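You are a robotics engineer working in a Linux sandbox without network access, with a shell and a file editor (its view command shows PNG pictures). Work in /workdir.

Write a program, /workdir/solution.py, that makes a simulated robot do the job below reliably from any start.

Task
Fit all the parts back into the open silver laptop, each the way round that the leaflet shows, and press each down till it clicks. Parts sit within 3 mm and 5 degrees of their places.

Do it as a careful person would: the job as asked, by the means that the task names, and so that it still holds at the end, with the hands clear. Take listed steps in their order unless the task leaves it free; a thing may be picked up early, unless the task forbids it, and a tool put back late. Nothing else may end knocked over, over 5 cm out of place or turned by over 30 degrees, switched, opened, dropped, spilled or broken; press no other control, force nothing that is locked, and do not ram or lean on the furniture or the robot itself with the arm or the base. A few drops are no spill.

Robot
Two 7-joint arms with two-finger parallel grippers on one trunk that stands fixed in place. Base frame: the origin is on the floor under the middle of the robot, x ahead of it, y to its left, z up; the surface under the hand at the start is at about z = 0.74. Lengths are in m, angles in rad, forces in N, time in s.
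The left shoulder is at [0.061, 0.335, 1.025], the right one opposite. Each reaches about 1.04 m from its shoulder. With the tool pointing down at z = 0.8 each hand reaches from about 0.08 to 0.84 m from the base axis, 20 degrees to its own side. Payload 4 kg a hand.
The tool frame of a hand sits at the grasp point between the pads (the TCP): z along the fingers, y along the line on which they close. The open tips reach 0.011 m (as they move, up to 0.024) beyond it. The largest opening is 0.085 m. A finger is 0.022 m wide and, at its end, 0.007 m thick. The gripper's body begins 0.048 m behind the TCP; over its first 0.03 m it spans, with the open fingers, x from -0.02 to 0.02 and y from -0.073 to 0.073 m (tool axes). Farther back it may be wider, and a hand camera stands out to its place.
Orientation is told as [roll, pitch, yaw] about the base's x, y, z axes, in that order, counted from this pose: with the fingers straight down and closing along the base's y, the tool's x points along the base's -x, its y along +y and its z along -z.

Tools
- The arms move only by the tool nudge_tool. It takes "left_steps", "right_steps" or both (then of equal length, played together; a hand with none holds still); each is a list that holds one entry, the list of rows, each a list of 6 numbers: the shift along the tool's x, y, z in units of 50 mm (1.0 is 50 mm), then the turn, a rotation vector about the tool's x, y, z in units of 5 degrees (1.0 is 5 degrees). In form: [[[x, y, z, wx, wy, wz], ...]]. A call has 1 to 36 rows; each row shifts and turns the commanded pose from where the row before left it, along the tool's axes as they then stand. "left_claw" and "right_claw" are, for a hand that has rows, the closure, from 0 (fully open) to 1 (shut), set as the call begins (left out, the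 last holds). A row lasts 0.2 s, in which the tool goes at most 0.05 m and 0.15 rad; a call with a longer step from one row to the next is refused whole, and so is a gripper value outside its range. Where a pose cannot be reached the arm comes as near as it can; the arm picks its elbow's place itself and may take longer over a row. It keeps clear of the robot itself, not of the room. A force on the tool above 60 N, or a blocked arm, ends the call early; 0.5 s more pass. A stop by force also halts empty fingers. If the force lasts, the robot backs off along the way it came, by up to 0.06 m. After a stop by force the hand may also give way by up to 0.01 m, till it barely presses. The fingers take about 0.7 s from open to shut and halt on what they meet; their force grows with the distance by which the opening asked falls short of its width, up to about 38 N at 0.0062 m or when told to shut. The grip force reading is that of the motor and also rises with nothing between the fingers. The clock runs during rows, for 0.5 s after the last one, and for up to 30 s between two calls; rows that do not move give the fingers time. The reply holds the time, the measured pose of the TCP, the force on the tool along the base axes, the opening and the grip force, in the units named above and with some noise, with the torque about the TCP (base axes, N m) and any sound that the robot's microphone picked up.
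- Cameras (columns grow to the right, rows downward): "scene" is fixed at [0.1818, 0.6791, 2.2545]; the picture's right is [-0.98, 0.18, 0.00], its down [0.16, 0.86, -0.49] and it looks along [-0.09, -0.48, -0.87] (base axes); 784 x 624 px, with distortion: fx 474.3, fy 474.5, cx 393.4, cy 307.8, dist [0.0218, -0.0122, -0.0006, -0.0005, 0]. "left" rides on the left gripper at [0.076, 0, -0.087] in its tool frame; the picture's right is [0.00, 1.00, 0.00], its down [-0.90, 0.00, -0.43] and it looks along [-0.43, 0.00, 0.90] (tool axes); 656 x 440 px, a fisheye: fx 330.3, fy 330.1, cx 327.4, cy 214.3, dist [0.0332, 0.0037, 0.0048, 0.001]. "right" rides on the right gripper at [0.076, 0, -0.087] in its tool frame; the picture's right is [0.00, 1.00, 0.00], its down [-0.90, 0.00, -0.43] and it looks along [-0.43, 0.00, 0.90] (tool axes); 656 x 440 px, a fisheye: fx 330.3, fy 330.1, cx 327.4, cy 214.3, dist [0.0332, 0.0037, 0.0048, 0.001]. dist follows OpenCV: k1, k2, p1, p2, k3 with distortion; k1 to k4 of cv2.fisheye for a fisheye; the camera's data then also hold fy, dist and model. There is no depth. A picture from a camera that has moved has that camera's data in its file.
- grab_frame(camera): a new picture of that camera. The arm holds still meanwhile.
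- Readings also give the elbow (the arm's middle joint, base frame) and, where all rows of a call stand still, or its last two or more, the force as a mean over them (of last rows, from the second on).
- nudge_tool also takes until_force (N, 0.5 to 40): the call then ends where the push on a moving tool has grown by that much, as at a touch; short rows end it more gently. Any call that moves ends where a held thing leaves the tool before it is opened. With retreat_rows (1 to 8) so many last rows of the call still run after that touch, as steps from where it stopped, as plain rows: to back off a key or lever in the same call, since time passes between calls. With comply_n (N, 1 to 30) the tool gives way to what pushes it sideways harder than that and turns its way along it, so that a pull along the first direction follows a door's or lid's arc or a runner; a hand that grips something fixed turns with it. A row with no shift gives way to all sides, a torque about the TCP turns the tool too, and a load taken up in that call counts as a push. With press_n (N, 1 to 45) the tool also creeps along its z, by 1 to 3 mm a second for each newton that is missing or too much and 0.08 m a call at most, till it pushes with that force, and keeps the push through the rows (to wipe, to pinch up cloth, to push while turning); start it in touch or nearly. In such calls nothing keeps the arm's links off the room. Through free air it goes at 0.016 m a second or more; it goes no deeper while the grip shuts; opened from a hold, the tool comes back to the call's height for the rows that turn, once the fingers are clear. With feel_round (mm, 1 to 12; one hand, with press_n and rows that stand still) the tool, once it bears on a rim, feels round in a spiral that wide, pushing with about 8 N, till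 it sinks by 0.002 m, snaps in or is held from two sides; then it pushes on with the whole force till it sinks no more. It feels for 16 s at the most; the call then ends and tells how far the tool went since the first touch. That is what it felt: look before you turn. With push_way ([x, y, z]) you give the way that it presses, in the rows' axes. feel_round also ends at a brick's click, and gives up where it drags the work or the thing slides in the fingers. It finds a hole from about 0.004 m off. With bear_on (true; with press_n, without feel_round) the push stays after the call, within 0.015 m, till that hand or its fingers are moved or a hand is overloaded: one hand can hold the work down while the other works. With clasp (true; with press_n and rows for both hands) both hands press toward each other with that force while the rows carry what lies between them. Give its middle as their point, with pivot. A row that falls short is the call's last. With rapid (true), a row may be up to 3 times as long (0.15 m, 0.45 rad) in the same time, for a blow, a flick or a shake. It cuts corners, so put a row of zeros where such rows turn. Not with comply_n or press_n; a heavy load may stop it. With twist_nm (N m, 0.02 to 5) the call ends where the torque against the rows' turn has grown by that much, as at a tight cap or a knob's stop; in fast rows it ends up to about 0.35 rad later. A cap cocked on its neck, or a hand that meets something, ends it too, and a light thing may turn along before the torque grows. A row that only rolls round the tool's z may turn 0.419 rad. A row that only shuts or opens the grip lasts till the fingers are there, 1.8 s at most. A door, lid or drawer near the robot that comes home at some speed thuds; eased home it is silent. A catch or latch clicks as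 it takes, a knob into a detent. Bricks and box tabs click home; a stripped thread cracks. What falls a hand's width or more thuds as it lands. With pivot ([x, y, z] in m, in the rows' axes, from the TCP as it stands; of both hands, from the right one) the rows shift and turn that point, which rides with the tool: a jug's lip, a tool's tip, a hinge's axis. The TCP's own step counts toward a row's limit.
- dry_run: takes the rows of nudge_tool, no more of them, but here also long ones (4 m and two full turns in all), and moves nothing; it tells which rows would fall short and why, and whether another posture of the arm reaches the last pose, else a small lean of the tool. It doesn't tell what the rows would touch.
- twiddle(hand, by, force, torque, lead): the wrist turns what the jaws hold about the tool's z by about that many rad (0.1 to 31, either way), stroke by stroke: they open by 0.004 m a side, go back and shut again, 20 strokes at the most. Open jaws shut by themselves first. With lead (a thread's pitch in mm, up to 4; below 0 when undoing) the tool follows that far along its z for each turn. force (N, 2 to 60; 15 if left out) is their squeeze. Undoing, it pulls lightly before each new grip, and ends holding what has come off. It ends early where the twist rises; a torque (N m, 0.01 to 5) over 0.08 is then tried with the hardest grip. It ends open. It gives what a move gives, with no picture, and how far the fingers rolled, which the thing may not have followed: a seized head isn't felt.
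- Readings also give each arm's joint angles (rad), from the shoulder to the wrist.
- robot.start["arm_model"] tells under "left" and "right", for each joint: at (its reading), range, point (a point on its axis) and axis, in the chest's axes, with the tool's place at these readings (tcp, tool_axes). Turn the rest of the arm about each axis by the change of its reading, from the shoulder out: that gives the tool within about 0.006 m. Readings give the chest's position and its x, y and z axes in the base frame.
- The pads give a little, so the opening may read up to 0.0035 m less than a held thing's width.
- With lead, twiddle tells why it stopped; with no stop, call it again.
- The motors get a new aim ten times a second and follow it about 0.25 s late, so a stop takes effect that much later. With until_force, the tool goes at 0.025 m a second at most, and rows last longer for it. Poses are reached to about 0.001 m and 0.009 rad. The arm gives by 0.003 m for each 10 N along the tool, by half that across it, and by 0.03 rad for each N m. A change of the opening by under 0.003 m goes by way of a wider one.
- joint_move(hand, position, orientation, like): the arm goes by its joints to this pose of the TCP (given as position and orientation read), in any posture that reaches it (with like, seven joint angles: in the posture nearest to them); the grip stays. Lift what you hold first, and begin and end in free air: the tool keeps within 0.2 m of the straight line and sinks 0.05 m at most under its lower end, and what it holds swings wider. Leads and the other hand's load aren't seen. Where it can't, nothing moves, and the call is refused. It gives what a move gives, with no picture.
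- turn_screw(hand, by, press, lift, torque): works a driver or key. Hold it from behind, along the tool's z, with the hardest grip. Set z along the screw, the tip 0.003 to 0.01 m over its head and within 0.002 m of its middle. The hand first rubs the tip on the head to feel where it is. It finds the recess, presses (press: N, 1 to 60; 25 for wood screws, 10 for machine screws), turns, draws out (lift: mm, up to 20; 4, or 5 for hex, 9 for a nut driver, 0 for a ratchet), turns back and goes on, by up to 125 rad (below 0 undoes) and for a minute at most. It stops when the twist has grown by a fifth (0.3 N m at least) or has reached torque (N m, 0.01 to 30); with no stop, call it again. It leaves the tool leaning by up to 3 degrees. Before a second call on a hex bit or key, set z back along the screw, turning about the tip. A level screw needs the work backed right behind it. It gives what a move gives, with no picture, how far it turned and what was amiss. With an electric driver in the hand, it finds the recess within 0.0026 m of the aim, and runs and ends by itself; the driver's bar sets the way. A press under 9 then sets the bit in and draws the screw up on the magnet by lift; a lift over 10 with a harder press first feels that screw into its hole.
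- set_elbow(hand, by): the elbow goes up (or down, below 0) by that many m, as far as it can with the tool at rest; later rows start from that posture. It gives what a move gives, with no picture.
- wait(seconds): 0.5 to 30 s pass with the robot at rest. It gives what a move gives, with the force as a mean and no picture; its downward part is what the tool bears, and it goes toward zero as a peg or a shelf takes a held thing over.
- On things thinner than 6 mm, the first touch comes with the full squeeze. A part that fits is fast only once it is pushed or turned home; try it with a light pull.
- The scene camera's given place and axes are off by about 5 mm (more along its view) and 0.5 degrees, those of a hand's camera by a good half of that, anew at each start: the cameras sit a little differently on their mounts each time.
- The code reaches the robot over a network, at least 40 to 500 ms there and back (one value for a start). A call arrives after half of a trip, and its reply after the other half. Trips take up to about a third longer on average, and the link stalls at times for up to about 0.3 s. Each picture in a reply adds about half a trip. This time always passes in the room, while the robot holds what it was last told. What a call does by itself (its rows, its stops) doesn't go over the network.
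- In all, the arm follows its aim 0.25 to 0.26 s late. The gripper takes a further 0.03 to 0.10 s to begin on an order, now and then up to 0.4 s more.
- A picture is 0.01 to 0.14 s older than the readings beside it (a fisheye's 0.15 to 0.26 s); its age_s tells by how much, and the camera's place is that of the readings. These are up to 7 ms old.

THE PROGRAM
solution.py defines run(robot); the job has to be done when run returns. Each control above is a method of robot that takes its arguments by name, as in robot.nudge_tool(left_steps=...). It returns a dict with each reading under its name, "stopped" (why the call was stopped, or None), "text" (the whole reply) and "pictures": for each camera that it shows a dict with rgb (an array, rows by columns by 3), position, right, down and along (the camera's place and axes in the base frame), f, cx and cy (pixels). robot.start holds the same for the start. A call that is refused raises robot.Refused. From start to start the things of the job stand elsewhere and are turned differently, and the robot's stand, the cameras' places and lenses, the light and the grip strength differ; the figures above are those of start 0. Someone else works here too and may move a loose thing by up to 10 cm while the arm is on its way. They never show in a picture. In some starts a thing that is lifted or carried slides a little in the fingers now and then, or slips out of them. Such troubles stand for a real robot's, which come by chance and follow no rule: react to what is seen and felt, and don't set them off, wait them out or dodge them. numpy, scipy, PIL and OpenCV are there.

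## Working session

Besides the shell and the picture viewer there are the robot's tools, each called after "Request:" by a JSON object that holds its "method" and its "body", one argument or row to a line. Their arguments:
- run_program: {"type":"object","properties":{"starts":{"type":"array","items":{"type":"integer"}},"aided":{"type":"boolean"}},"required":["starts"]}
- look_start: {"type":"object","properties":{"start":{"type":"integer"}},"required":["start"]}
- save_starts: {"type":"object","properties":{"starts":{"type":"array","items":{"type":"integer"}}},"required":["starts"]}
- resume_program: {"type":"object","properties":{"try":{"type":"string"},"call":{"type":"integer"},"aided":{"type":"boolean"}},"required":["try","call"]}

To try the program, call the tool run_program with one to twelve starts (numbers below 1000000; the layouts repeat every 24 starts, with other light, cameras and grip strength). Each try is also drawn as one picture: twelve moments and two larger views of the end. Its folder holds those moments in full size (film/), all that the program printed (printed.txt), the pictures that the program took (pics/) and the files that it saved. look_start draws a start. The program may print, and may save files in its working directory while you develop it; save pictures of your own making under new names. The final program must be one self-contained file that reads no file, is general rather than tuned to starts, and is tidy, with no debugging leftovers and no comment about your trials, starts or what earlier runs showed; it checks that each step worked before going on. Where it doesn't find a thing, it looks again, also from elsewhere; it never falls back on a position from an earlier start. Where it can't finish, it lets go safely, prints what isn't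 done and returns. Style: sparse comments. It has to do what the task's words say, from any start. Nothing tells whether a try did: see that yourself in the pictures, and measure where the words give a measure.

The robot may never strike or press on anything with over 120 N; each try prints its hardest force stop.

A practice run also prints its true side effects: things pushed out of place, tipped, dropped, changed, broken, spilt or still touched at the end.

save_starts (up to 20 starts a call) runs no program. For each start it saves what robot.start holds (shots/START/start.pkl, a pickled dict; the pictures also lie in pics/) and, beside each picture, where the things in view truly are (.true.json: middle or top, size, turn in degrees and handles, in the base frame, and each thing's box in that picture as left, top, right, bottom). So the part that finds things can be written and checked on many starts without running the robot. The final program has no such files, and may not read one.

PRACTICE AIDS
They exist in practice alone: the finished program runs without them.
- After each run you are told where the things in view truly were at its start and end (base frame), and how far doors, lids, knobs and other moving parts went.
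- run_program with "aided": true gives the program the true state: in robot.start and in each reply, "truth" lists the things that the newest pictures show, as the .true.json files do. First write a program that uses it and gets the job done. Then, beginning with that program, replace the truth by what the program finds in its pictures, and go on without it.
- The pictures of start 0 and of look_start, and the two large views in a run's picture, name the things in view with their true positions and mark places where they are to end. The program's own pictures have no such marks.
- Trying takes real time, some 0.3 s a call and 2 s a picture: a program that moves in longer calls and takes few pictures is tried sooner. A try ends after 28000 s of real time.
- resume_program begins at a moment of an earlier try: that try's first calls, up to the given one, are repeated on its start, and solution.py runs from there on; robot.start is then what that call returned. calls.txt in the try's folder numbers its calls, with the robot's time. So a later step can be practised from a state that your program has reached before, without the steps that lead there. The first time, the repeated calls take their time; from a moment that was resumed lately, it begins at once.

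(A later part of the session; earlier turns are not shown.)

```bash
cd /workdir && cat dev/p5_scene.py
```

```text
# What lies where.

LEAFLET = np.array([(x, y, z) for y in (-0.21, 0.21) for x, z in ((0, 0), (0.195, 0), (0.15, 0.265), (0.195, 0.265))])
REST_HEIGHT = 0.014
LEVELS = [(0, MAT), (REST_HEIGHT, PINK), (0.013, None)]
GLIMPSED, SURE = 0.6, 0.65


class Part:
    def __init__(self, kind):
        self.kind = self.side = kind
        self.place = self.last_seen = self.bay = None
        self.handled = self.pressed = False
        self.vain_searches = 0
        self.failures = Counter()

    @property
    def model(self):
        return self.side.model

    @contextlib.contextmanager
    def trying(self, hold):
        """Count a mishap against the hold, so that another one is preferred next time."""
        try:
            yield
        except Mishap:
            self.failures[hold.arm, hold.grip] += 1
            raise

    def mistrust(self, hold):
        """Failures count against a hold as far as the fingers came down on the same spots."""
        def overlap(a, b):
            return max(0, 1 - np.hypot(a.x - b.x, a.y - b.y) / 12) * ((a.turn - b.turn) % 180 == 0 and a.width == b.width)

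        return (2.2 * sum(count * overlap(grip, hold.grip) for (_, grip), count in self.failures.items())
                + self.failures[hold.arm, hold.grip])

    def turned_like(self, place, other):
        """Of the poses that look the same as place, the one that is turned most like other."""
        if other is None or self.side.symmetry == 1:
            return place
        turn = wrap(yaw_of(other) - yaw_of(place))
        return place @ pose(yaw=turn - wrap(turn, np.pi) if self.side.symmetry == 2 else turn)

    def offset(self, place, other):
        """How far, seen from above, the part's corners lie apart in the two poses."""
        return np.linalg.norm(apply(place - other, self.model.corners)[:, :2], axis=1).max()


def footprint(model, place, margin=0.0):
    counts = ((model.high - model.low + 2 * margin) / 0.012).astype(int) + 2
    xs, ys = map(np.linspace, model.low - margin, model.high + margin, counts)
    return apply(place, [(x, y, 0) for x in xs for y in ys])


def covers(model, place, points, margin=0.0):
    local = apply(inv(place), points)[..., :2]
    return ((local > model.low - margin) & (local < model.high + margin)).all(-1)


def patches(mask, size):
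    """What is left of a mask without all that is narrower than size."""
    return cv2.morphologyEx(mask.astype(np.uint8), cv2.MORPH_OPEN, np.ones((size, size))) > 0


class Scene:
    CENTRE, REACH, MAPPED, CELL_SIZE = (0.6, 0, BENCH_Z), (0.42, 0.65), (0.55, 0.8), 0.005

    def __init__(self):
        self.parts = [Part(kind) for kind in LEAFLET_ORDER for _ in kind.bays]
        self.laptop = self.leaflet = None
        self.empty_laptop = []
        self.cells = top_view([], self.CENTRE, self.MAPPED, self.CELL_SIZE)[0]
        self.bare = np.zeros(self.cells.shape[:2], bool)
        self.foreign = ~self.bare

    def seat(self, bay):
        return self.laptop @ pose(np.multiply(bay, MM))

    def open_bays(self, kind):
        return [bay for bay in kind.bays if all(part.bay != bay for part in self.parts)]

    def loose(self, but=None):
        return [part for part in self.parts if part is not but and not part.bay and part.place is not None]

    def note(self, part, place):
        place = place if tilt_of(place) > 0.04 else levelled(place)
        if self.lies_at(0, place):
            place[2, 3] = BENCH_Z
        part.place = part.last_seen = part.turned_like(place, self.laptop if part.side.symmetry > 2 else part.last_seen)

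    def lies_at(self, height, place):
        return (abs(place[2, 3] - BENCH_Z - height) < 0.0025 and tilt_of(place) < 0.01
                and not covers(LAPTOP, self.laptop, place[:3, 3]))

    def lies_flat(self, place):
        return self.lies_at(0, place) or self.lies_at(REST_HEIGHT, place)

    def fit_laptop(self, views, guesses, slack=LYING):
        found = NOTHING
        for guess, spans in itertools.product(guesses, (NARROW, BROAD)):
            bodies = [apply(guess, part.model.corners + np.multiply(part.bay, MM)) for part in self.parts if part.bay]
            place, support = fit([clearest(views, LAPTOP, guess).without(bodies)], LAPTOP, guess, slack, spans=spans)
            found = best_of([found, Sighting(support, place)])
        if found.merit > GLIMPSED:
            self.laptop = pose((*found.place[:2, 3], BENCH_Z), yaw_of(found.place))
        return found.merit > GLIMPSED

    def find_laptop(self, views):
        fitted = [Face(face.outline + part.bay[:2], face.z, face.colour, None)
                  for part in self.parts if part.bay for face in part.model.faces]
        guesses = match(views, Model(14, LAPTOP.faces + fitted, piece=50), self.CENTRE, (0.3, 0.4), 0.004,
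                        np.radians(range(0, 360, 3)), MAT, shown=0.25)
        return self.fit_laptop(views, [guess for _, guess in itertools.islice(guesses, 3)], ANYHOW)

    def find_leaflet(self, views):
        score, place = next(match(views, LEAFLET_EDGE, (0.78, 0, BENCH_Z), (0.22, 0.4), 0.004,
                                  np.radians(np.arange(-36, 37, 1.5)), None, shown=0.5))
        if score > 0.6:
            self.leaflet = place
        return score > 0.6

    def find_part(self, part, views, centre=CENTRE, reach=REACH, levels=LEVELS, least=GLIMPSED):
        def allowed(place):
            dots = apply(place, part.model.dots)
            return (self.on_map(self.foreign, dots).mean() < 0.4 and all(apart(place, twin) > 0.02 for twin in twins)
                    and (place[2, 3] > BENCH_Z or covers(LAPTOP, self.laptop, dots).mean() < 0.3))

        def borne(side, place):
            if place[2, 3] == BENCH_Z:
                return room(place[:3, 3]) > 0.004
            if side.on_edge:
                return (covers(LAPTOP, self.laptop, place[:3, 3])
                        and self.is_new(clearest(views, side.model, place), side.model, place))
            return allowed(place) and room(footprint(side.model, place)) < 0.01

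        twins = [self.seat(bay) for bay in part.kind.bays if bay not in self.open_bays(part.kind)]
        twins += [other.place for other in self.loose(part) if other.kind is part.kind]
        views, count = self.past_leaflet(views), 1
        if max(reach) > 0.05:
            self.map_mat(views, 0.08)
            count = 4
        room = self.room(part)
        sightings = [(recognise(views, part.kind, centre, reach, levels, count, allowed), part.kind)]
        sightings += [(recognise_wrong_side(views, side, centre, reach, 2 * count, borne), side)
                      for side in WRONG_SIDES if part.handled and side.name == part.kind.name]
        found, side = max(sightings, key=lambda pair: pair[0].merit)
        if part.last_seen is not None and len(views) == 1 and (side is part.kind or found.merit < least):
            slack = LYING if self.lies_flat(part.last_seen) else ANYHOW
            merit, place = sight(views[0], part.kind.model, part.last_seen, slack)
            found, side = best_of([sightings[0][0], Sighting(merit + 0.1 * (not part.failures), place)]), part.kind
        if found.place is not None and part.last_seen is not None:
            least += np.clip(0.3 * (apart(found.place, part.last_seen) - 0.15), 0, 0.12)
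        if found.merit > least:
            part.side = side
            self.note(part, found.place)
            if self.lies_at(0, part.place) and not part.handled:
                self.bare |= covers(part.model, part.place, self.cells, 0.016)
        return found.merit > least

    def is_new(self, view, model, place):
        """Whether a place in the laptop has more of the model's colours than it had at the beginning."""
        def unlikeness(view, points):
            colours, shown = view.colours(points)
            return np.median(np.linalg.norm(tones_of(colours - model.colours), axis=1) + 255 * ~shown)

        lens = view.lens[:3, 3]
        rays = apply(place, model.dots) - lens
        floor = lens + rays * (place[2, 3] - lens[2]) / rays[:, 2:]
        before = sorted(unlikeness(old, apply(laptop @ inv(self.laptop), floor)) for old, laptop in self.empty_laptop)
        return unlikeness(view, floor) < 0.8 * before[1]

    def past_leaflet(self, views):
        return [view.without([apply(self.leaflet, LEAFLET)]) for view in views]

    def map_mat(self, views, width):
        """Note the bare mat. All else that is wider than width stays foreign: the floor and other people's work."""
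        image = top_view(views, self.CENTRE, self.MAPPED, self.CELL_SIZE)[1]
        red, green, blue = image.transpose(2, 0, 1)
        mat = (green > 1.05 * np.maximum(red, blue)) & (green < 1.35 * np.minimum(red, blue)) & (green > 60)
        labels = cv2.connectedComponents((~patches(~patches(mat, 3), 3)).astype(np.uint8), connectivity=4)[1]
        self.bare |= (labels > 0) & (np.bincount(labels.ravel())[labels] > 400)
        self.bare |= covers(LAPTOP, self.laptop, self.cells, 0.016)
        self.foreign &= patches(~self.bare, round(width / self.CELL_SIZE) | 1)

    def on_map(self, values, points):
        cells = (np.reshape(points, (1, -1, 3)) - self.cells[0, 0])[..., :2] / self.CELL_SIZE
        return sample(values.astype(np.float32), cells)

    def find_parts(self, views):
        self.map_mat(self.past_leaflet(views), 0.19)
        beside = [view.without([apply(self.laptop, LAPTOP.corners[::2])]) for view in views]
        for part in self.parts:
            self.find_part(part, beside, levels=LEVELS[:2])

    def room(self, part):
        """A function that gives the least distance of points from anything on the mat but this part."""
        free = self.bare & ~covers(LAPTOP, self.laptop, self.cells)
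        for other in self.loose(part):
            free &= ~covers(other.model, other.place, self.cells)
        distance = cv2.distanceTransform(free.astype(np.uint8), cv2.DIST_L2, 5) * self.CELL_SIZE
        return lambda points: self.on_map(distance, points).min()

    def headroom(self):
        """A function that tells how far balls in a hand's frame stay over what may stand on foreign ground."""
        depth = cv2.distanceTransform(self.foreign.astype(np.uint8), cv2.DIST_L2, 5) * self.CELL_SIZE
        skyline = BENCH_Z + np.minimum(3 * (depth - 0.01), 0.14)

        def over(hand, balls):
            points = apply(hand, balls[:, :3])
            return (points[:, 2] - balls[:, 3] - self.on_map(skyline, points)).min()
        return over

    def clearance(self, hand, balls):
        """How far balls given in the hand's frame stay off the leaflet and its prop."""
        if self.leaflet is None:
            return 1.0
        x, y, z = apply(inv(self.leaflet) @ hand, balls[:, :3]).T
        outside = np.max([0.5 * z - 0.866 * x, z - 0.265, x - 0.195], 0)
        beside = np.abs(y) - 0.21
        gaps = np.hypot(np.maximum(outside, 0), np.maximum(beside, 0)) + np.minimum(np.maximum(outside, beside), 0)
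        return (gaps - balls[:, 3]).min()
```

```bash
cd /workdir && cat dev/p0_head.py dev/p4_arm.py dev/p6_plan.py
```

```text
"""Refit the parts of the silver laptop, in the order and the way round that its leaflet shows."""
import contextlib
import copy
import functools
import itertools
from collections import Counter, namedtuple

import cv2
import numpy as np
from scipy import fft
from scipy.optimize import least_squares
from scipy.spatial.transform import Rotation

BENCH_Z = 0.74
MM = 0.001


# Geometry: poses are 4 x 4 matrices.

def pose(position=(0, 0, 0), yaw=0.0, lean=(0, 0)):
    c, s = np.cos(yaw), np.sin(yaw)
    out = np.eye(4)
    out[:3, :3] = np.array([[c, -s, 0], [s, c, 0], [0, 0, 1]]) @ cv2.Rodrigues(np.array([*lean, 0.0]))[0]
    out[:3, 3] = position
    return out


def apply(frame, points):
    return np.asarray(points) @ frame[:3, :3].T + frame[:3, 3]


def inv(frame):
    return np.linalg.inv(frame)


def shifted(frame, x=0.0, y=0.0, z=0.0):
    out = frame.copy()
    out[:3, 3] += (x, y, z)
    return out


def yaw_of(frame):
    return np.arctan2(frame[1, 0] - frame[0, 1], frame[0, 0] + frame[1, 1])


def lean_of(frame):
    return Rotation.from_matrix((pose(yaw=-yaw_of(frame)) @ frame)[:3, :3]).as_rotvec()[:2]


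def levelled(frame):
    return pose(frame[:3, 3], yaw_of(frame))


def tilt_of(frame):
    return np.arccos(np.clip(frame[2, 2], -1, 1))


def wrap(angle, period=2 * np.pi):
    return (angle + period / 2) % period - period / 2


def apart(a, b):
    return np.linalg.norm(a[:2, 3] - b[:2, 3])


# Moving an arm.

UPPER_ARM, FOREARM, WRIST = 0.4208, 0.3143, 0.3095
SHORTEST, LONGEST, ACROSS = 0.31, 0.724, 1.15
WIDEST, FINGER = 0.085, 0.011


class Mishap(Exception):
    """A step did not go as planned."""


@functools.lru_cache(None)
def hand_balls(opening):
    """Balls (x, y, z, radius) round the fingers, their links, the gripper, the wrist and the camera."""
    pad, tip = opening / 2 / MM, tip_depth(opening) / MM
    paired = [(8, pad + 3, 3 - tip, 5), (7, pad + 5, 18 - tip, 6), (6, pad + 10, 35 - tip, 10),
              (5, pad + 24, 51 - tip, 8), (0, pad / 2 + 41, 64 - tip, 9), (0, 59, 80 - tip, 10),
              (0, 58, 96 - tip, 11), (0, pad / 2 + 10, 55, 21)]
    single = [(0, 0, 100, 44), (0, 0, 140, 44), (0, 0, 185, 50), (0, 0, 245, 52), (0, 0, 310, 62),
              (40, 0, 96, 18), (-78, 0, 97, 27), (-50, 0, 130, 27)]
    return MM * np.array([(i * x, j * y, z, r) for x, y, z, r in paired for i in (1, -1) for j in (1, -1)] + single)


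def angle_between(a, b):
    return np.arccos(np.clip(((a[:3, :3] * b[:3, :3]).sum() - 1) / 2, -1, 1))


def blend(start, end, share):
    return pose(start[:3, 3] + share * (end[:3, 3] - start[:3, 3]),
                yaw_of(start) + share * wrap(yaw_of(end) - yaw_of(start)),
                lean_of(start) + share * (lean_of(end) - lean_of(start)))


def between(start, end, step):
    """Poses on the straight line from start to end, without the start."""
    count = int(max(np.linalg.norm((end - start)[:3, 3]) / step, angle_between(start, end) / 0.1)) + 1
    return [blend(start, end, k / count) for k in range(1, count + 1)]


def taken_from(picture):
    lens = pose(picture['position'])
    lens[:3, :3] = Rotation.from_matrix(np.array([picture['right'], picture['down'], picture['along']]).T).as_matrix()
    return lens @ inv(LENS)


class Arm:
    def __init__(self, robot, name, readings):
        self.robot, self.name, self.readings = robot, name, readings
        self.side = 1 if name == 'left' else -1
        joints = robot.start['arm_model'][name]['point']
        self.shoulder = np.add(robot.start['chest position'], [*joints[0][:2], joints[1][2]])
        self.aim = self.hand
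        self.mount = np.zeros(6)
        self.balance = np.ones(3, np.float32)
        self.clicks = 0

    def read(self, what):
        return self.readings[f'{self.name}_{what}']

    @property
    def hand(self):
        out = pose(self.read('position'))
        out[:3, :3] = Rotation.from_euler('xyz', self.read('orientation')).as_matrix()
        return out

    def wrist(self, hand):
        """Distance, bearing and height of the wrist from the shoulder."""
        x, y, z = hand[:3, 3] + WRIST * hand[:3, 2] - self.shoulder
        return np.array([np.hypot(x, y), np.arctan2(y, x), z])

    def under_wrist(self, distance, bearing, z, yaw, lean=(0, 0)):
        hand = pose((0, 0, z), yaw, lean)
        hand[:2, 3] = self.shoulder[:2] + distance * np.array([np.cos(bearing), np.sin(bearing)]) - WRIST * hand[:2, 2]
        return hand

    def posture(self, hand):
        """With the elbow up: the arm's stretch, the bend left to the wrist, the last joint's turn from its end."""
        distance, bearing, height = self.wrist(hand)
        stretch = np.hypot(distance, height)
        fold = np.arccos(np.clip((FOREARM ** 2 + stretch ** 2 - UPPER_ARM ** 2) / (2 * FOREARM * stretch), -1, 1))
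        forearm = hand[:3, :3].T @ pose(yaw=bearing, lean=(0, fold - np.arctan2(distance, -height)))[:3, :3]
        bend = min(forearm[2, 0] - 0.33, forearm[2, 2] + 0.38)
        return stretch, bend, self.side * np.arctan2(forearm[1, 2], -forearm[0, 2]) % (2 * np.pi)

    def ease(self, hand):
        """About how many metres a pose lies inside the arm's limits."""
        stretch, bend, twist = self.posture(hand)
        return min(LONGEST - stretch, stretch - SHORTEST, 0.05 * bend, 0.03 * (2.85 - abs(twist - np.pi)),
                   0.3 * (ACROSS + self.side * self.wrist(hand)[1]))

    def swing(self, start, end):
        """Poses that take the wrist round the shoulder and turn the hand as its last joint allows."""
        first, last = (np.r_[self.wrist(hand)[:2], hand[2, 3], yaw_of(hand), lean_of(hand)] for hand in (start, end))
        rough = self.side * (self.posture(end)[2] - self.posture(start)[2]) + last[1] - first[1]
        last[3] = first[3] + rough + wrap(last[3] - first[3] - rough)
        change = np.abs(last - first)
        length = np.linalg.norm([change[0], max(first[0], last[0]) * change[1], change[2]])
        length += WRIST * (np.hypot(*change[4:]) + change[3] * max(tilt_of(start), tilt_of(end)))
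        count = int(max(length / 0.045, (change[3] + np.hypot(*change[4:])) / 0.14)) + 1
        return [self.under_wrist(*row[:4], row[4:]) for row in np.linspace(first, last, count + 1)[1:]]

    def listen(self, reply):
        """Count the catches that took, less those that popped open."""
        sounds = str(reply.get('heard'))
        self.clicks += ('snap' in sounds or 'click' in sounds) - ('pop' in sounds)
        return reply

    def play(self, path, opening=None, **options):
        """Go through the poses; gives the reason if the move was stopped."""
        if opening is not None:
            options[f'{self.name}_claw'] = float(np.clip(1 - opening / WIDEST, 0, 1))
        for first in range(0, len(path), 36):
            poses, rows = [self.aim, *path[first:first + 36]], []
            for a, b in zip(poses, poses[1:]):
                step = TOOL @ inv(a) @ b @ TOOL
                turn = Rotation.from_matrix(step[:3, :3]).as_rotvec(degrees=True)
                rows.append(np.r_[step[:3, 3] / 0.05, turn / 5].round(7).tolist())
            reply = self.robot.nudge_tool(**{f'{self.name}_steps': [rows]}, **options)
            self.readings.update(self.listen(reply))
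            self.aim = poses[-1]
            if reply['stopped']:
                self.aim = self.hand if 'measured' in reply['stopped'] else self.stopping_point(poses)
                return reply['stopped']
        return None

    def stopping_point(self, poses):
        hand, points = self.hand, []
        for a, b in zip(poses, poses[1:]):
            way = (b - a)[:3] * (0.1, 0.1, 0.1, 1)
            gone = (hand - a)[:3] * (0.1, 0.1, 0.1, 1)
            points.append(blend(a, b, np.clip((gone * way).sum() / ((way * way).sum() + 1e-12), -3, 3)))
        misses = [np.linalg.norm((hand - point)[:3] * (0.1, 0.1, 0.1, 1)) for point in points]
        return points[np.argmin(misses)] if min(misses) < 0.004 else hand

    def follow(self, path, opening=None):
        stopped = self.play(path, opening)
        if stopped:
            raise Mishap(stopped)

    def line(self, end, step=0.012):
        return between(self.aim, end, step)

    def touch(self, depth, force, step=0.001):
        """Sink until the push has grown by force; tells whether it did."""
        return bool(self.play(self.line(shifted(self.aim, z=-depth), step), until_force=force))

    def view(self, picture):
        view = View(picture, blend(self.hand, taken_from(picture), 0.5), self.read('opening'), self.mount)
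        view.image *= self.balance
        return view

    def look(self):
        """A picture; it is taken again if the hand was still creeping."""
        for again in (False, True):
            if again:
                self.play([self.aim])
            picture = self.listen(self.robot.grab_frame(camera=self.name))['pictures'][self.name]
            creep = pose((0, 0, 0.06)) @ inv(self.hand) @ taken_from(picture) @ pose((0, 0, -0.06))
            if apart(creep, pose()) < MM and angle_between(creep, pose()) < 0.007:
                break
        return self.view(picture)


# Planning. Costs are about one for every six degrees that the hand leans.

# A way to hold a part; frame is the hand's pose in the part's frame.
Hold = namedtuple('Hold', 'cost arm grip frame')
# The next thing to do with a part: 'insert' it in bay, 'shift' or 'drag' it, all to place;
# or 'rake' or 'overturn' it, where place is the hand's last pose.
Move = namedtuple('Move', 'cost action hold place bay', defaults=[None])
CARRY_Z = BENCH_Z + 0.053
OFF_LEAFLET = 0.005
TAKING_PITCH, LEAVING_PITCH = 58, -56
NEVER = np.inf


def cheapest(options, count=None):
    return sorted((option for option in options if option[0] < NEVER), key=lambda option: option[0])[:count]


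def grip_frame(grip, pitch):
    """The hand leaning about its closing line, with the tips' lower corner at the grip's height."""
    corner = np.sign(pitch) * FINGER
    inset = corner * (1 - abs(pitch) / 45) if grip.width else 0
    return (pose(np.multiply((grip.x, grip.y, grip.tips), MM), np.radians(grip.turn))
            @ pose((inset, 0, 0), lean=(0, np.radians(pitch))) @ pose((-corner, 0, tip_depth(grip.width * MM))))


def off_centre(side, grip):
    """Grips that are slid along the part."""
    way = pose(yaw=np.radians(grip.turn))[:2, 0]
    length = abs((side.model.high - side.model.low) @ way) / MM
    return [grip._replace(x=grip.x + slide * way[0], y=grip.y + slide * way[1], cost=grip.cost + 1 + abs(slide) / 8,
                          fits=False) for slide in (-7, 7, -12, 12, -28, 28) if abs(slide) < 9 + length / 7]


def wide(grip):
    """The opening with which a part is approached; shut fingers would hide it."""
    return min(grip.width * MM + 0.012, WIDEST) if grip.width else 0.05


def hovering(hand, place):
    return shifted(hand, z=max(CARRY_Z - place[2, 3], 0.03))


class Planner:
    def __init__(self, scene, arms):
        self.scene, self.arms = scene, arms

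    def margin(self, arm, hand, balls=hand_balls(WIDEST)):
        return min(arm.ease(hand), self.scene.clearance(hand, balls) - OFF_LEAFLET)

    def route(self, arm, end, balls):
        """The most direct way that stays in reach, off the leaflet and high over other people's things."""
        def tucked(hand, farthest, lift):
            distance, bearing, _ = arm.wrist(hand)
            lift += max(0, (balls[:, :3] @ hand[2, :3]).min() - balls[:, 2].min())
            twist = np.clip(arm.posture(hand)[2], 0.4, 2 * np.pi - 0.4)
            return arm.under_wrist(np.clip(distance, 0.4, farthest), bearing, hand[2, 3] + lift,
                                   bearing + arm.side * twist)

        def passable(hand):
            needed = (0.8 * clearance(stop, balls) + 0.05 * apart(stop, hand) - 0.001 for stop in (start, end))
            return (arm.ease(hand) > min(0, arm.ease(start), arm.ease(end)) - 0.004
                    and clearance(hand, balls) > min(0.02, *needed))

        start, clearance, headroom = arm.aim, self.scene.clearance, self.scene.headroom()
        detours, paths = [[]], []
        for farthest, lift in ((0.68, 0.01), (0.56, 0.01), (0.66, 0.1), (0.5, 0.1)):
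            ends = [tucked(hand, farthest, lift) for hand in (start, end)]
            detours += [ends[:1], ends[1:], ends]
        for detour in detours:
            stops = [start, *detour, end]
            path = [hand for a, b in zip(stops, stops[1:]) for hand in arm.swing(a, b)]
            if all(passable(hand) for a, b in zip([start, *path], path) for hand in (blend(a, b, 0.5), b)):
                gaps = [headroom(hand, balls) for hand in (start, *path)]
                if min(gaps) > min(0, gaps[0], gaps[-1]) - 0.01:
                    return path
                paths.append((-min(gaps), path))
        if not paths:
            raise Mishap('no clear way for the hand')
        return cheapest(paths)[0][1]

    def reach(self, hold, model, place, spare=0.0):
        """Cost and pose of the hand for a part at place; far out the part may be canted a little."""
        arm = hold.arm
        if arm.ease(place @ hold.frame) < -0.04:
            return NEVER, None
        turn, balls = pose(yaw=yaw_of(hold.frame)), hand_balls(wide(hold.grip))
        best = NEVER, None
        for roll in (0, 1.5, -1.5, 3, -3, 4.5, -4.5, 6, -6, 9, -9, 12, -12):
            canted = turn @ pose(lean=(np.radians(roll), 0)) @ turn.T
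            heights = apply(canted, model.corners[::2])[:, 2]
            cost = 0.3 * abs(roll) + 900 * np.ptp(heights)
            if np.ptp(heights) > 0.005 or cost >= best[0]:
                break
            hand = shifted(place @ canted @ hold.frame, z=-heights.min())
            above = hovering(hand, place)
            if min(arm.ease(hand), arm.ease(above)) < spare:
                continue
            gap = min(self.scene.clearance(one, balls) for one in np.linspace(hand, above, 7))
            cost += 400 * max(0, 0.015 - gap) + 15 * max(0, abs((hand @ LENS)[1, 3]) - 0.42)
            cost += max(0, abs(arm.posture(hand)[2] - np.pi) - 2.2)
            if gap > OFF_LEAFLET and cost < best[0]:
                best = cost, hand
        return best

    def is_shallow(self, part, grip):
        """Whether the fingers cannot reach below a thin board as they should; only their corners will bite."""
        return grip.tips < 0 and not self.scene.lies_at(REST_HEIGHT, part.place)

    def is_hemmed_in(self, part):
        return self.scene.room(part)(footprint(part.model, part.place)) < 0.018

    def meets_laptop(self, part, grip):
        """Whether a finger would come down on the laptop, for a part that lies beside it."""
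        tips = box(-1, 1, -1, 1) * (FINGER + MM, wide(grip) / 2 + 0.009) @ np.eye(2, 3)
        return (self.scene.lies_at(0, part.place)
                and covers(LAPTOP, self.scene.laptop, apply(part.place @ grip_frame(grip, 0), tips)).any())

    def holds(self, part, grips, pitches=range(-20, 45, 4)):
        for plain in grips:
            shallow = self.is_shallow(part, plain)
            for arm, turn, pitch in itertools.product(self.arms, (0, 180), pitches):
                if abs(pitch) >= 12 or not shallow:
                    grip = plain._replace(turn=plain.turn + turn)
                    yield Hold(grip.cost + 2 * shallow + max(pitch / 6, -pitch / 4), arm, grip, grip_frame(grip, pitch))

    def effort(self, arm, hand):
        return 0.15 * abs(arm.posture(hand)[2] - arm.posture(arm.aim)[2]) + min(2 * angle_between(hand, arm.aim), 0.5)

    def seats(self, part):
        return [(bay, self.scene.seat(bay) @ pose(yaw=2 * np.pi * k / part.kind.symmetry))
                for bay in self.scene.open_bays(part.kind) for k in range(part.kind.symmetry)]

    def bay_under(self, part):
        """The bay in which the part already lies, the right way round, or None."""
        return next((bay for bay, seat in self.seats(part) if part.side is part.kind
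                     and part.offset(part.turned_like(part.place, seat), seat) < 2.5 * MM), None)

    def picks(self, part):
        """All holds, each with the cost of taking the part with it; a hemmed-in part may be taken off centre."""
        grips = part.side.grips
        if self.is_hemmed_in(part) and not self.scene.lies_at(REST_HEIGHT, part.place):
            grips = grips + [slid for grip in grips for slid in off_centre(part.side, grip)]
        for grip in grips:
            dislike = 12 * self.meets_laptop(part, grip)
            for hold in self.holds(part, [grip]):
                cost, hand = self.reach(hold, part.model, levelled(part.place))
                if hand is not None:
                    cost += self.effort(hold.arm, hand)
                    if tilt_of(part.place) > 0.04:
                        cost += min(self.reach(hold, part.model, part.place)[0], 8)
                yield hold.cost + part.mistrust(hold) + dislike + cost, hold

    def next_move(self, part):
        moves = self.fitting_moves(part) if part.side is part.kind else self.righting_moves(part)
        if (not moves or part.failures.total() >= 2) and self.scene.lies_at(0, part.place) and self.is_hemmed_in(part):
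            moves = self.drags(part) or moves
        if not moves:
            raise Mishap('it lies out of reach')
        return cheapest(moves)[0]

    def fitting_moves(self, part):
        """Straight into a bay if one hold serves at both ends, else by way of a better place on the mat."""
        def suits(place):
            return any(self.reach(put, part.model, place, 0.005)[0] < 0.7 for _, put in puts)

        picks, puts, direct = list(self.picks(part)), [], []
        for pick, hold in (pair for pair in picks if pair[1].grip.fits):
            put, bay, seat = min(((self.reach(hold, part.model, seat)[0], bay, seat) for bay, seat in self.seats(part)),
                                 key=lambda option: option[0])
            puts.append((hold.cost + put, hold))
            direct.append(Move(pick + put, 'insert', hold, seat, bay))
        puts, moves = cheapest(puts, 4), cheapest(direct, 1)
        if not puts:
            raise Mishap('its bay is out of reach')
        puts = [put for put in puts if put[0] < puts[0][0] + 1.5]
        for cost, hold in cheapest(picks, 5):
            cost = cost - 0.7 * hold.cost + puts[0][0] + 3
            if all(cost < move.cost for move in moves):
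                moves += [Move(cost, 'shift', hold, place) for place in self.stopover(part, hold, suits)]
        least = puts[0][0] + min(part.mistrust(hold) for _, hold in picks)
        if all(move.cost > least + 7 for move in moves):
            moves += [move._replace(cost=least + max(7, move.cost - 4)) for move in self.rakes(part)]
        return moves

    def righting_moves(self, part):
        """A part that lies upside down is taken with the hand leaning far one way and let go leaning the other."""
        def has_room(hold, place):
            cost, hand = self.reach(hold, part.model, place, 0.004)
            if cost > 0.7:
                return False
            balls = hand_balls(wide(hold.grip))
            points = apply(hand, balls[:, :3])
            margin = 0.01 if place is part.place else 0.02
            return room(points[points[:, 2] - balls[:, 3] < BENCH_Z + 0.03]) > margin and headroom(hand, balls) > 0

        room, headroom = self.scene.room(part), self.scene.headroom()
        takes = sorted(self.holds(part, [grip for grip in part.side.grips if not grip.cost], [TAKING_PITCH]),
                       key=part.mistrust)
        for hold in (hold for hold in takes if has_room(hold, part.place)):
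            leave = hold._replace(frame=grip_frame(hold.grip, LEAVING_PITCH))
            for place in self.stopover(part, leave, functools.partial(has_room, leave)):
                return [Move(hold.cost, 'overturn', hold, place @ leave.frame)]
        for cost, hold in cheapest(self.picks(part), 3):
            for place in self.stopover(part, hold, lambda place: any(has_room(take, place) for take in takes)):
                return [Move(cost, 'shift', hold, place)]
        return []

    def stopover(self, part, hold, suits=lambda place: True):
        """A free place that suits, if there is one, where this hold can leave the part."""
        room, model, grid = self.scene.room(part), part.model, self.scene.cells[::6, ::6].reshape(-1, 3)
        spots = [spot for spot in grid if spot[0] > 0.3 and room(spot[None]) > 0.04]
        spots.sort(key=lambda spot: np.linalg.norm(spot - part.place[:3, 3]) - 3 * min(room(spot[None]), 0.09))
        for spot, turn in itertools.product(spots, sorted(range(-150, 181, 30), key=abs)):
            place = pose(spot, yaw_of(part.place) + np.radians(turn))
            if (hold.arm.ease(place @ hold.frame) > 0.004 and room(footprint(model, place)) > 0.028
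                    and self.reach(hold, model, place, 0.004)[0] < 0.7 and suits(place)):
                return [place]
        return []

    def rakes(self, part):
        """The best way, if any, to draw a part nearer with the finger tips set down behind it."""
        room, model, moves = self.scene.room(part), part.model, []
        holds = [hold for hold in self.holds(part, part.kind.grips) if tilt_of(hold.frame) < 0.5]
        for arm, turn in itertools.product(self.arms, range(0, 360, 90)):
            side = pose(yaw=np.radians(turn))
            x, y, _ = apply(side.T, model.corners).T
            middle = apply(side, (x.min() - 0.021, y.mean(), 0)) / MM
            grip = Grip(*middle[:2], turn, np.clip(0.7 * np.ptp(y) / MM - 12, 1, 70), 3.5, 0)
            frames = [grip_frame(grip, pitch) for pitch in range(4, 56, 4)]
            behind = [(x.min() - 0.02, y.mean() + k * grip.width * MM, 0) for k in (-0.5, 0.5)]

            def best_hold(place):
                options = (Hold(tilt_of(frame) * 10, arm, grip, frame) for frame in frames)
                options = (hold._replace(cost=hold.cost + self.reach(hold, model, place)[0]) for hold in options)
                return next(iter(cheapest(options)), None)

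            start = best_hold(levelled(part.place))
            if start is None or room(apply(part.place @ side, behind)) < 0.01 or part.place[2, 3] > BENCH_Z + 0.004:
                continue
            for length, veer in itertools.product((0.04, 0.07, 0.1, 0.13, 0.16), (0, 0.35, -0.35)):
                way = (part.place @ side)[:3, :3] @ (length * np.cos(veer), length * np.sin(veer), 0)
                end = shifted(part.place, *way)
                pushed = end @ side @ pose((0.01, 0, 0)) @ side.T
                swept = np.vstack([footprint(model, shifted(part.place, *way * k)) for k in (0.25, 0.5, 0.75, 1)])
                if room(swept) > 0.008 and room(footprint(model, end)) > 0.018 and (finish := best_hold(pushed)):
                    gain = arm.wrist(part.place)[0] - arm.wrist(end)[0]
                    after = min(40 - 100 * gain if gain > 0.03 else NEVER,
                                *(hold.cost + self.reach(hold, model, end)[0] for hold in holds))
                    moves.append(Move(start.cost + 20 * length + 3 * abs(veer) + after, 'rake', start,
                                      pushed @ finish.frame))
        return cheapest(moves, 1)

    def drags(self, part):
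        """The best way, if any, to draw a part into the open with the shut finger tips pressed on its top."""
        room, model, ways, moves = self.scene.room(part), part.model, [], []
        core = footprint(model, part.place, -0.008)
        for angle in yaw_of(self.scene.laptop) + np.radians(range(0, 360, 10)):
            for length in np.arange(0.02, 0.15, 0.01):
                way = length * pose(yaw=angle)[:3, 0]
                if room(core + way) < 0.002:
                    break
                ways.append((60 * length - 300 * min(room(core + way), 0.04), angle, shifted(part.place, *way)))
        for cost, angle, end in cheapest(ways, 8):
            turn = round(np.degrees(angle - yaw_of(part.place)), -1)
            for hold in self.holds(part, [Grip(*part.kind.spots[0][:2], turn, 0, model.top / MM, 0)]):
                reaches = sum(self.reach(hold, model, place)[0] for place in (part.place, end))
                moves.append(Move(cost + hold.cost + part.mistrust(hold) + reaches, 'drag', hold, end))
        return cheapest(moves, 1)

    def press_pose(self, part, spot):
        """An arm, and the pose of its hand with the shut tips on a spot of the part."""
        options = []
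        for hold in self.holds(part, [Grip(*spot[:2], turn, 0, spot[2], 0) for turn in (0, 45, 90, 135)]):
            arm, hand = hold.arm, part.place @ hold.frame
            if all(self.margin(arm, one, hand_balls(0)) > 0 for one in (hand, hovering(hand, part.place))):
                options.append((hold.cost + 6 * self.effort(arm, hand) + 10 * apart(arm.aim, hand), arm, hand))
        if not options:
            raise Mishap('it cannot be reached to press it')
        return cheapest(options)[0][1:]

    def vantage(self, arm, point, height):
        """A pose from which the camera sees the point well, or None."""
        options = []
        for yaw, pitch in itertools.product(np.radians(range(0, 360, 20)), np.radians((0, 12, 24, 36))):
            hand = pose(yaw=yaw, lean=(0, pitch))
            sight_line = apply(hand, (0.3, 0, -1))
            hand[:3, 3] = point + height * sight_line / sight_line[2] - (hand @ LENS)[:3, 3]
            for back in (0, 0.05, 0.1, 0.15):
                distance, bearing, _ = arm.wrist(hand)
                near = arm.under_wrist(distance - back, bearing, hand[2, 3], yaw, (0, pitch))
                if self.margin(arm, near) > 0.004:
                    options.append((4 * pitch + 30 * back + 3 * self.effort(arm, near), near))
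        return next((hand for _, hand in cheapest(options)), None)
```

```bash
cd /workdir && cat dev/drop2.py dev/rec.py lg.sh
```

```text
import random as _rnd
_carry=Job.carry; _play=Arm.play; _D=dict(on=False,n=0)
def _c(self,place):
    if not _D['n']: _rnd.seed(float(self.arms[0].balance[0]))
    _D['n']+=1
    small=self.part.model.radius<0.04
    _D['on']=not hasattr(self.part,'dropped') and _rnd.random()<(0.6 if small else 0.3); _D['job']=self
    try: return _carry(self,place)
    finally: _D['on']=False
def _p(self,path,opening=None,**o):
    if _D['on'] and len(path)>7 and _D['job'].hold.arm is self and not o:
        _D['on']=False; j=_D['job']
        over=[k for k,h in enumerate(path[:-2]) if covers(LAPTOP,j.scene.laptop,h[:3,3],0.03)] or range(1,len(path)-2)
        k=max(1,_rnd.choice(over if _rnd.random()<.6 else range(1,len(path)-2)))
        _play(self,path[:k-1]) if k>1 else 0
        _log('INJECT',j.part.kind.name); j.part.dropped=1
        for _ in range(30):
            h=shifted(self.aim,z=.012)@pose(lean=(0,_rnd.choice((1,-1))*_rnd.uniform(.4,.9)*(1 if j.part.model.radius<.04 else .4)))
            if j.planner.margin(self,h)>.005 and tilt_of(h)<.9: break
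        else: h=self.aim
        home=self.aim; _play(self,self.line(h)); _play(self,[self.aim],self.read('opening')+0.003); _play(self,self.line(home),j.hold.grip.width*MM-SQUEEZE)
        return 'TEST DROP'
    return _play(self,path,opening,**o)
Job.carry=_c; Arm.play=_p
import builtins as _b
def print(s): 
    if 'TEST DROP' not in s: _b.print(s[:70])

_install=Job.install
def _inst(self,part):
    try: _install(self,part)
    except Mishap as e: print(str(e)); part.bay=self.scene.open_bays(part.kind)[0]; self.arms[0].clicks+=1; Job.inspect=lambda s:None
Job.install=_inst
_seen=set()
def print(s):
    if 'TEST DROP' not in s and s not in _seen: _seen.add(s); _b.print(s[:70])
import pickle as _pk, time as _tm
class Rec:
    def __init__(s,robot):
        s._r=robot; s.start=robot.start; s.Refused=robot.Refused; s.n=0; s.f=open('log.txt','w'); s.truth=None; s.t=0
    def __getattr__(s,name):
        fn=getattr(s._r,name)
        def call(**kw):
            s.n+=1
            try: r=fn(**kw)
            except s.Refused as e:
                s.f.write(f'#{s.n} {name} REFUSED {e}\n'); raise
            if r.get('truth'): s.truth=r['truth']
            s.t=r.get('time',s.t)
            if name=='grab_frame': s.f.write(f'#{s.n} grab {kw["camera"]} {r.get("heard") or ""}\n')
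            elif name=='dry_run': s.f.write(f'#{s.n} dry {r["text"][:200]}\n')
            else:
                h='left' if 'left_steps' in kw or kw.get('hand')=='left' else 'right'
                rows=kw.get(h+'_steps',[[]])[0]
                o={k.replace(h+'_',''):(round(v,3) if isinstance(v,float) else v) for k,v in kw.items() if 'steps' not in k}
                ex={k:v for k,v in r.items() if not k.startswith(('left_','right_','chest','text','time','truth','pictures','left joints','right joints')) and v}
                s.f.write(f'#{s.n} t={r["time"]} {h[0]} n={len(rows)} d={np.round(np.sum(rows,0)[:3]*50,1).tolist() if rows else ""} {o or ""} p={np.round(np.array(r[h+"_position"])*1e3,1).tolist()} o={r[h+"_orientation"]} F={r.get(h+"_mean force",r[h+"_ft_force"])} w={r[h+"_opening"]} g={r[h+"_grip_force"]} j={np.round(r[h+"_joint angles"],1).tolist()} {ex or ""}\n'.replace('the force on the tool changed by as much as was asked; the commanded pose now lies on the row\'s line, as far along as the tool got','touch'))
            s.f.flush()
            return r
        return call
    def log(s,*a): s.f.write('  '+' '.join(str(x) for x in a)+'\n'); s.f.flush()
def show(T): return '('+' '.join('%g'%(round(v,1)+0) for v in np.r_[T[:3,3]*1e3,np.degrees(lean_of(T)) if tilt_of(T)>.002 else [],np.degrees(yaw_of(T))])+')'
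_view=Arm.view
def _newview(self,picture):
    v=_view(self,picture); _F.clear(); self.robot.f.write(f'#{self.robot.n} creep {show(inv(self.hand)@taken_from(picture))}\n'); n=self.robot.n or (998+(self.name=='right'))*10; v.n=n; v.truth=self.robot.truth
    cv2.imwrite(f'v{n:03d}.jpg',picture['rgb'][...,::-1],[cv2.IMWRITE_JPEG_QUALITY,97,cv2.IMWRITE_JPEG_SAMPLING_FACTOR,cv2.IMWRITE_JPEG_SAMPLING_FACTOR_444])
    with open('views.pkl','ab') as f: _pk.dump(dict(n=n,arm=self.name,hand=v.hand,opening=self.read('opening'),mount=self.mount.copy(),balance=self.balance.copy(),truth=v.truth,pic={k:picture[k] for k in('f','fy','cx','cy','dist')}),f)
    return v
Arm.view=_newview
_R=[None]
def _log(*a): _R[0].log(*a)
def _wrap(owner,name,after):
    fn=owner[name] if isinstance(owner,dict) else getattr(owner,name)
    def w(*a,**k):
        try: r=fn(*a,**k)
        except Mishap as e:
            if not hasattr(e,'told'): e.told=1; _log('!!',name,e)
            raise
        try: s=after(r,*a,**k)
        except Exception as e: s=repr(e)
        if s: _log(name,s)
        return r
    if isinstance(owner,dict): owner[name]=w
    else: setattr(owner,name,w)
_NAMES=dict(zip([k.name for k in LEAFLET_ORDER],['blower fan','copper heat pipe','laptop ram board','yellow clock cell','wifi module','charging board','blue port board','slim disk','laptop speaker','flat battery']))
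def _true(name,near=None):
    L=[t for t in _R[0].truth or [] if t['name']==_NAMES.get(name,name)]
    if near is not None: L=sorted(L,key=lambda t:np.linalg.norm(t['centre']-near[:3,3]))[:1]
    return ' '.join('T(%.0f %.0f %.0f %g t%s)'%(t['centre'][0]*1e3,t['centre'][1]*1e3,t['foot_top_z'][0]*1e3,t['yaw'],t.get('tilt')) for t in L)
_S=[]; _F=[]
_wrap(globals(),'sight',lambda r,*a,**k:_S.append(r))
_wrap(globals(),'fit',lambda r,*a,**k:_F.append(r[1]))
_wrap(globals(),'recognise',lambda r,v,kind,c,reach,*a,**k:f'{kind.name} r={reach[0]} {r.merit:.2f} {r.place is not None and show(r.place)} {_true(kind.name,r.place)}')
_wrap(globals(),'recognise_wrong_side',lambda r,*a:f'{r.merit:.2f} {r.place is not None and show(r.place)}')
_wrap(Scene,'fit_laptop',lambda r,s,v,g,*a:f'{max(_F[-2*len(g):]):.2f} {r and show(s.laptop)}')
_wrap(Job,'calibrate',lambda r,j,a:f'{a.name} {np.round(a.mount*1e3,1).tolist()} {np.round(_F[-3:],2)} {show(j.scene.laptop)}')
_wrap(Job,'prepare',lambda r,j:f'leaflet {show(j.scene.leaflet)}'+str(cv2.imwrite('bare.png',j.scene.bare*np.uint8(255)))*0)
_wrap(Planner,'next_move',lambda m,p,part:f'== {part.kind.name} {m.action} {m.hold.arm.name} cost {m.cost:.1f} w={m.hold.grip.width} frame {show(m.hold.frame)} to {show(m.place)}')
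_wrap(Job,'grasp',lambda r,j,*a:f'w={j.hold.arm.read("opening")} {show(j.hold.frame)}')
_wrap(Job,'check_hold',lambda r,j,v:f'{_F[0]:.2f} {max(_F):.2f} {show(j.hold.frame)} -> {show(v.hand@inv(j.hold.frame))} {_true(j.part.kind.name,v.hand)}')
_wrap(Job,'lower',lambda r,j,part,hand:f'clicks {j.hold.arm.clicks} {show(j.hold.frame@inv(hand)@j.hold.arm.hand@inv(j.hold.frame))}')
_wrap(Job,'triangulate',lambda r,j,p,*a:f'{_F[-1]:.2f} {show(p.place)}')
_wrap(Job,'press',lambda r,*a:str(r))
def _saved(r,j,part):
    _pk.dump(dict(n=_R[0].n,laptop=j.scene.laptop,leaflet=j.scene.leaflet,bare=j.scene.bare,parts=[(p.place,p.last_seen,p.bay) for p in j.scene.parts],arms=[(a.mount,a.balance,a.aim) for a in j.arms]),open(f'state{_R[0].n}.pkl','wb'))
    return f'{part.kind.name} done at call {_R[0].n} t={_R[0].t}'
_wrap(Job,'install',_saved)
_wrap(Job,'inspect',lambda r,j:' '.join('%.2f/%.1f'%(b.merit,apart(b.place,p.last_seen)*1e3 if b.merit else 0) for k,p in enumerate(j.scene.parts) for b in [best_of(_S[-33:][3*k:3*k+3])]))
for _n in('advance','set_down','search','rake','let_go'): _wrap(Job,_n,lambda r,*a:None)
_run=run
def run(robot):
    _R[0]=Rec(robot); _run(_R[0])
# lg.sh RUN START [from to]: without range only the notes
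f=/workdir/runs/$(printf %03d $1)_start$2/log.txt
if [ -z "$3" ]; then grep -v "^#" $f; else awk -v a=$3 -v b=$4 '/^#/{n=substr($1,2)+0} n>=a&&n<=b' $f; fi | sed -E "s/, 'stopped in row[^']*': .*//; s/\{'until_force': ([0-9.]+)\}/uf\1/; s/\{'stopped': .stopped in row ([0-9]+) \([a-z ]*\)/STOP\1/; s/, /,/g; s/ j=\[[^]]*\]/${J:+&}/; s/t=[0-9.]+ //; s/recognise /see /; s/next_move //; s/; the commanded pose.*//" | cut -c1-${W:-170}
```

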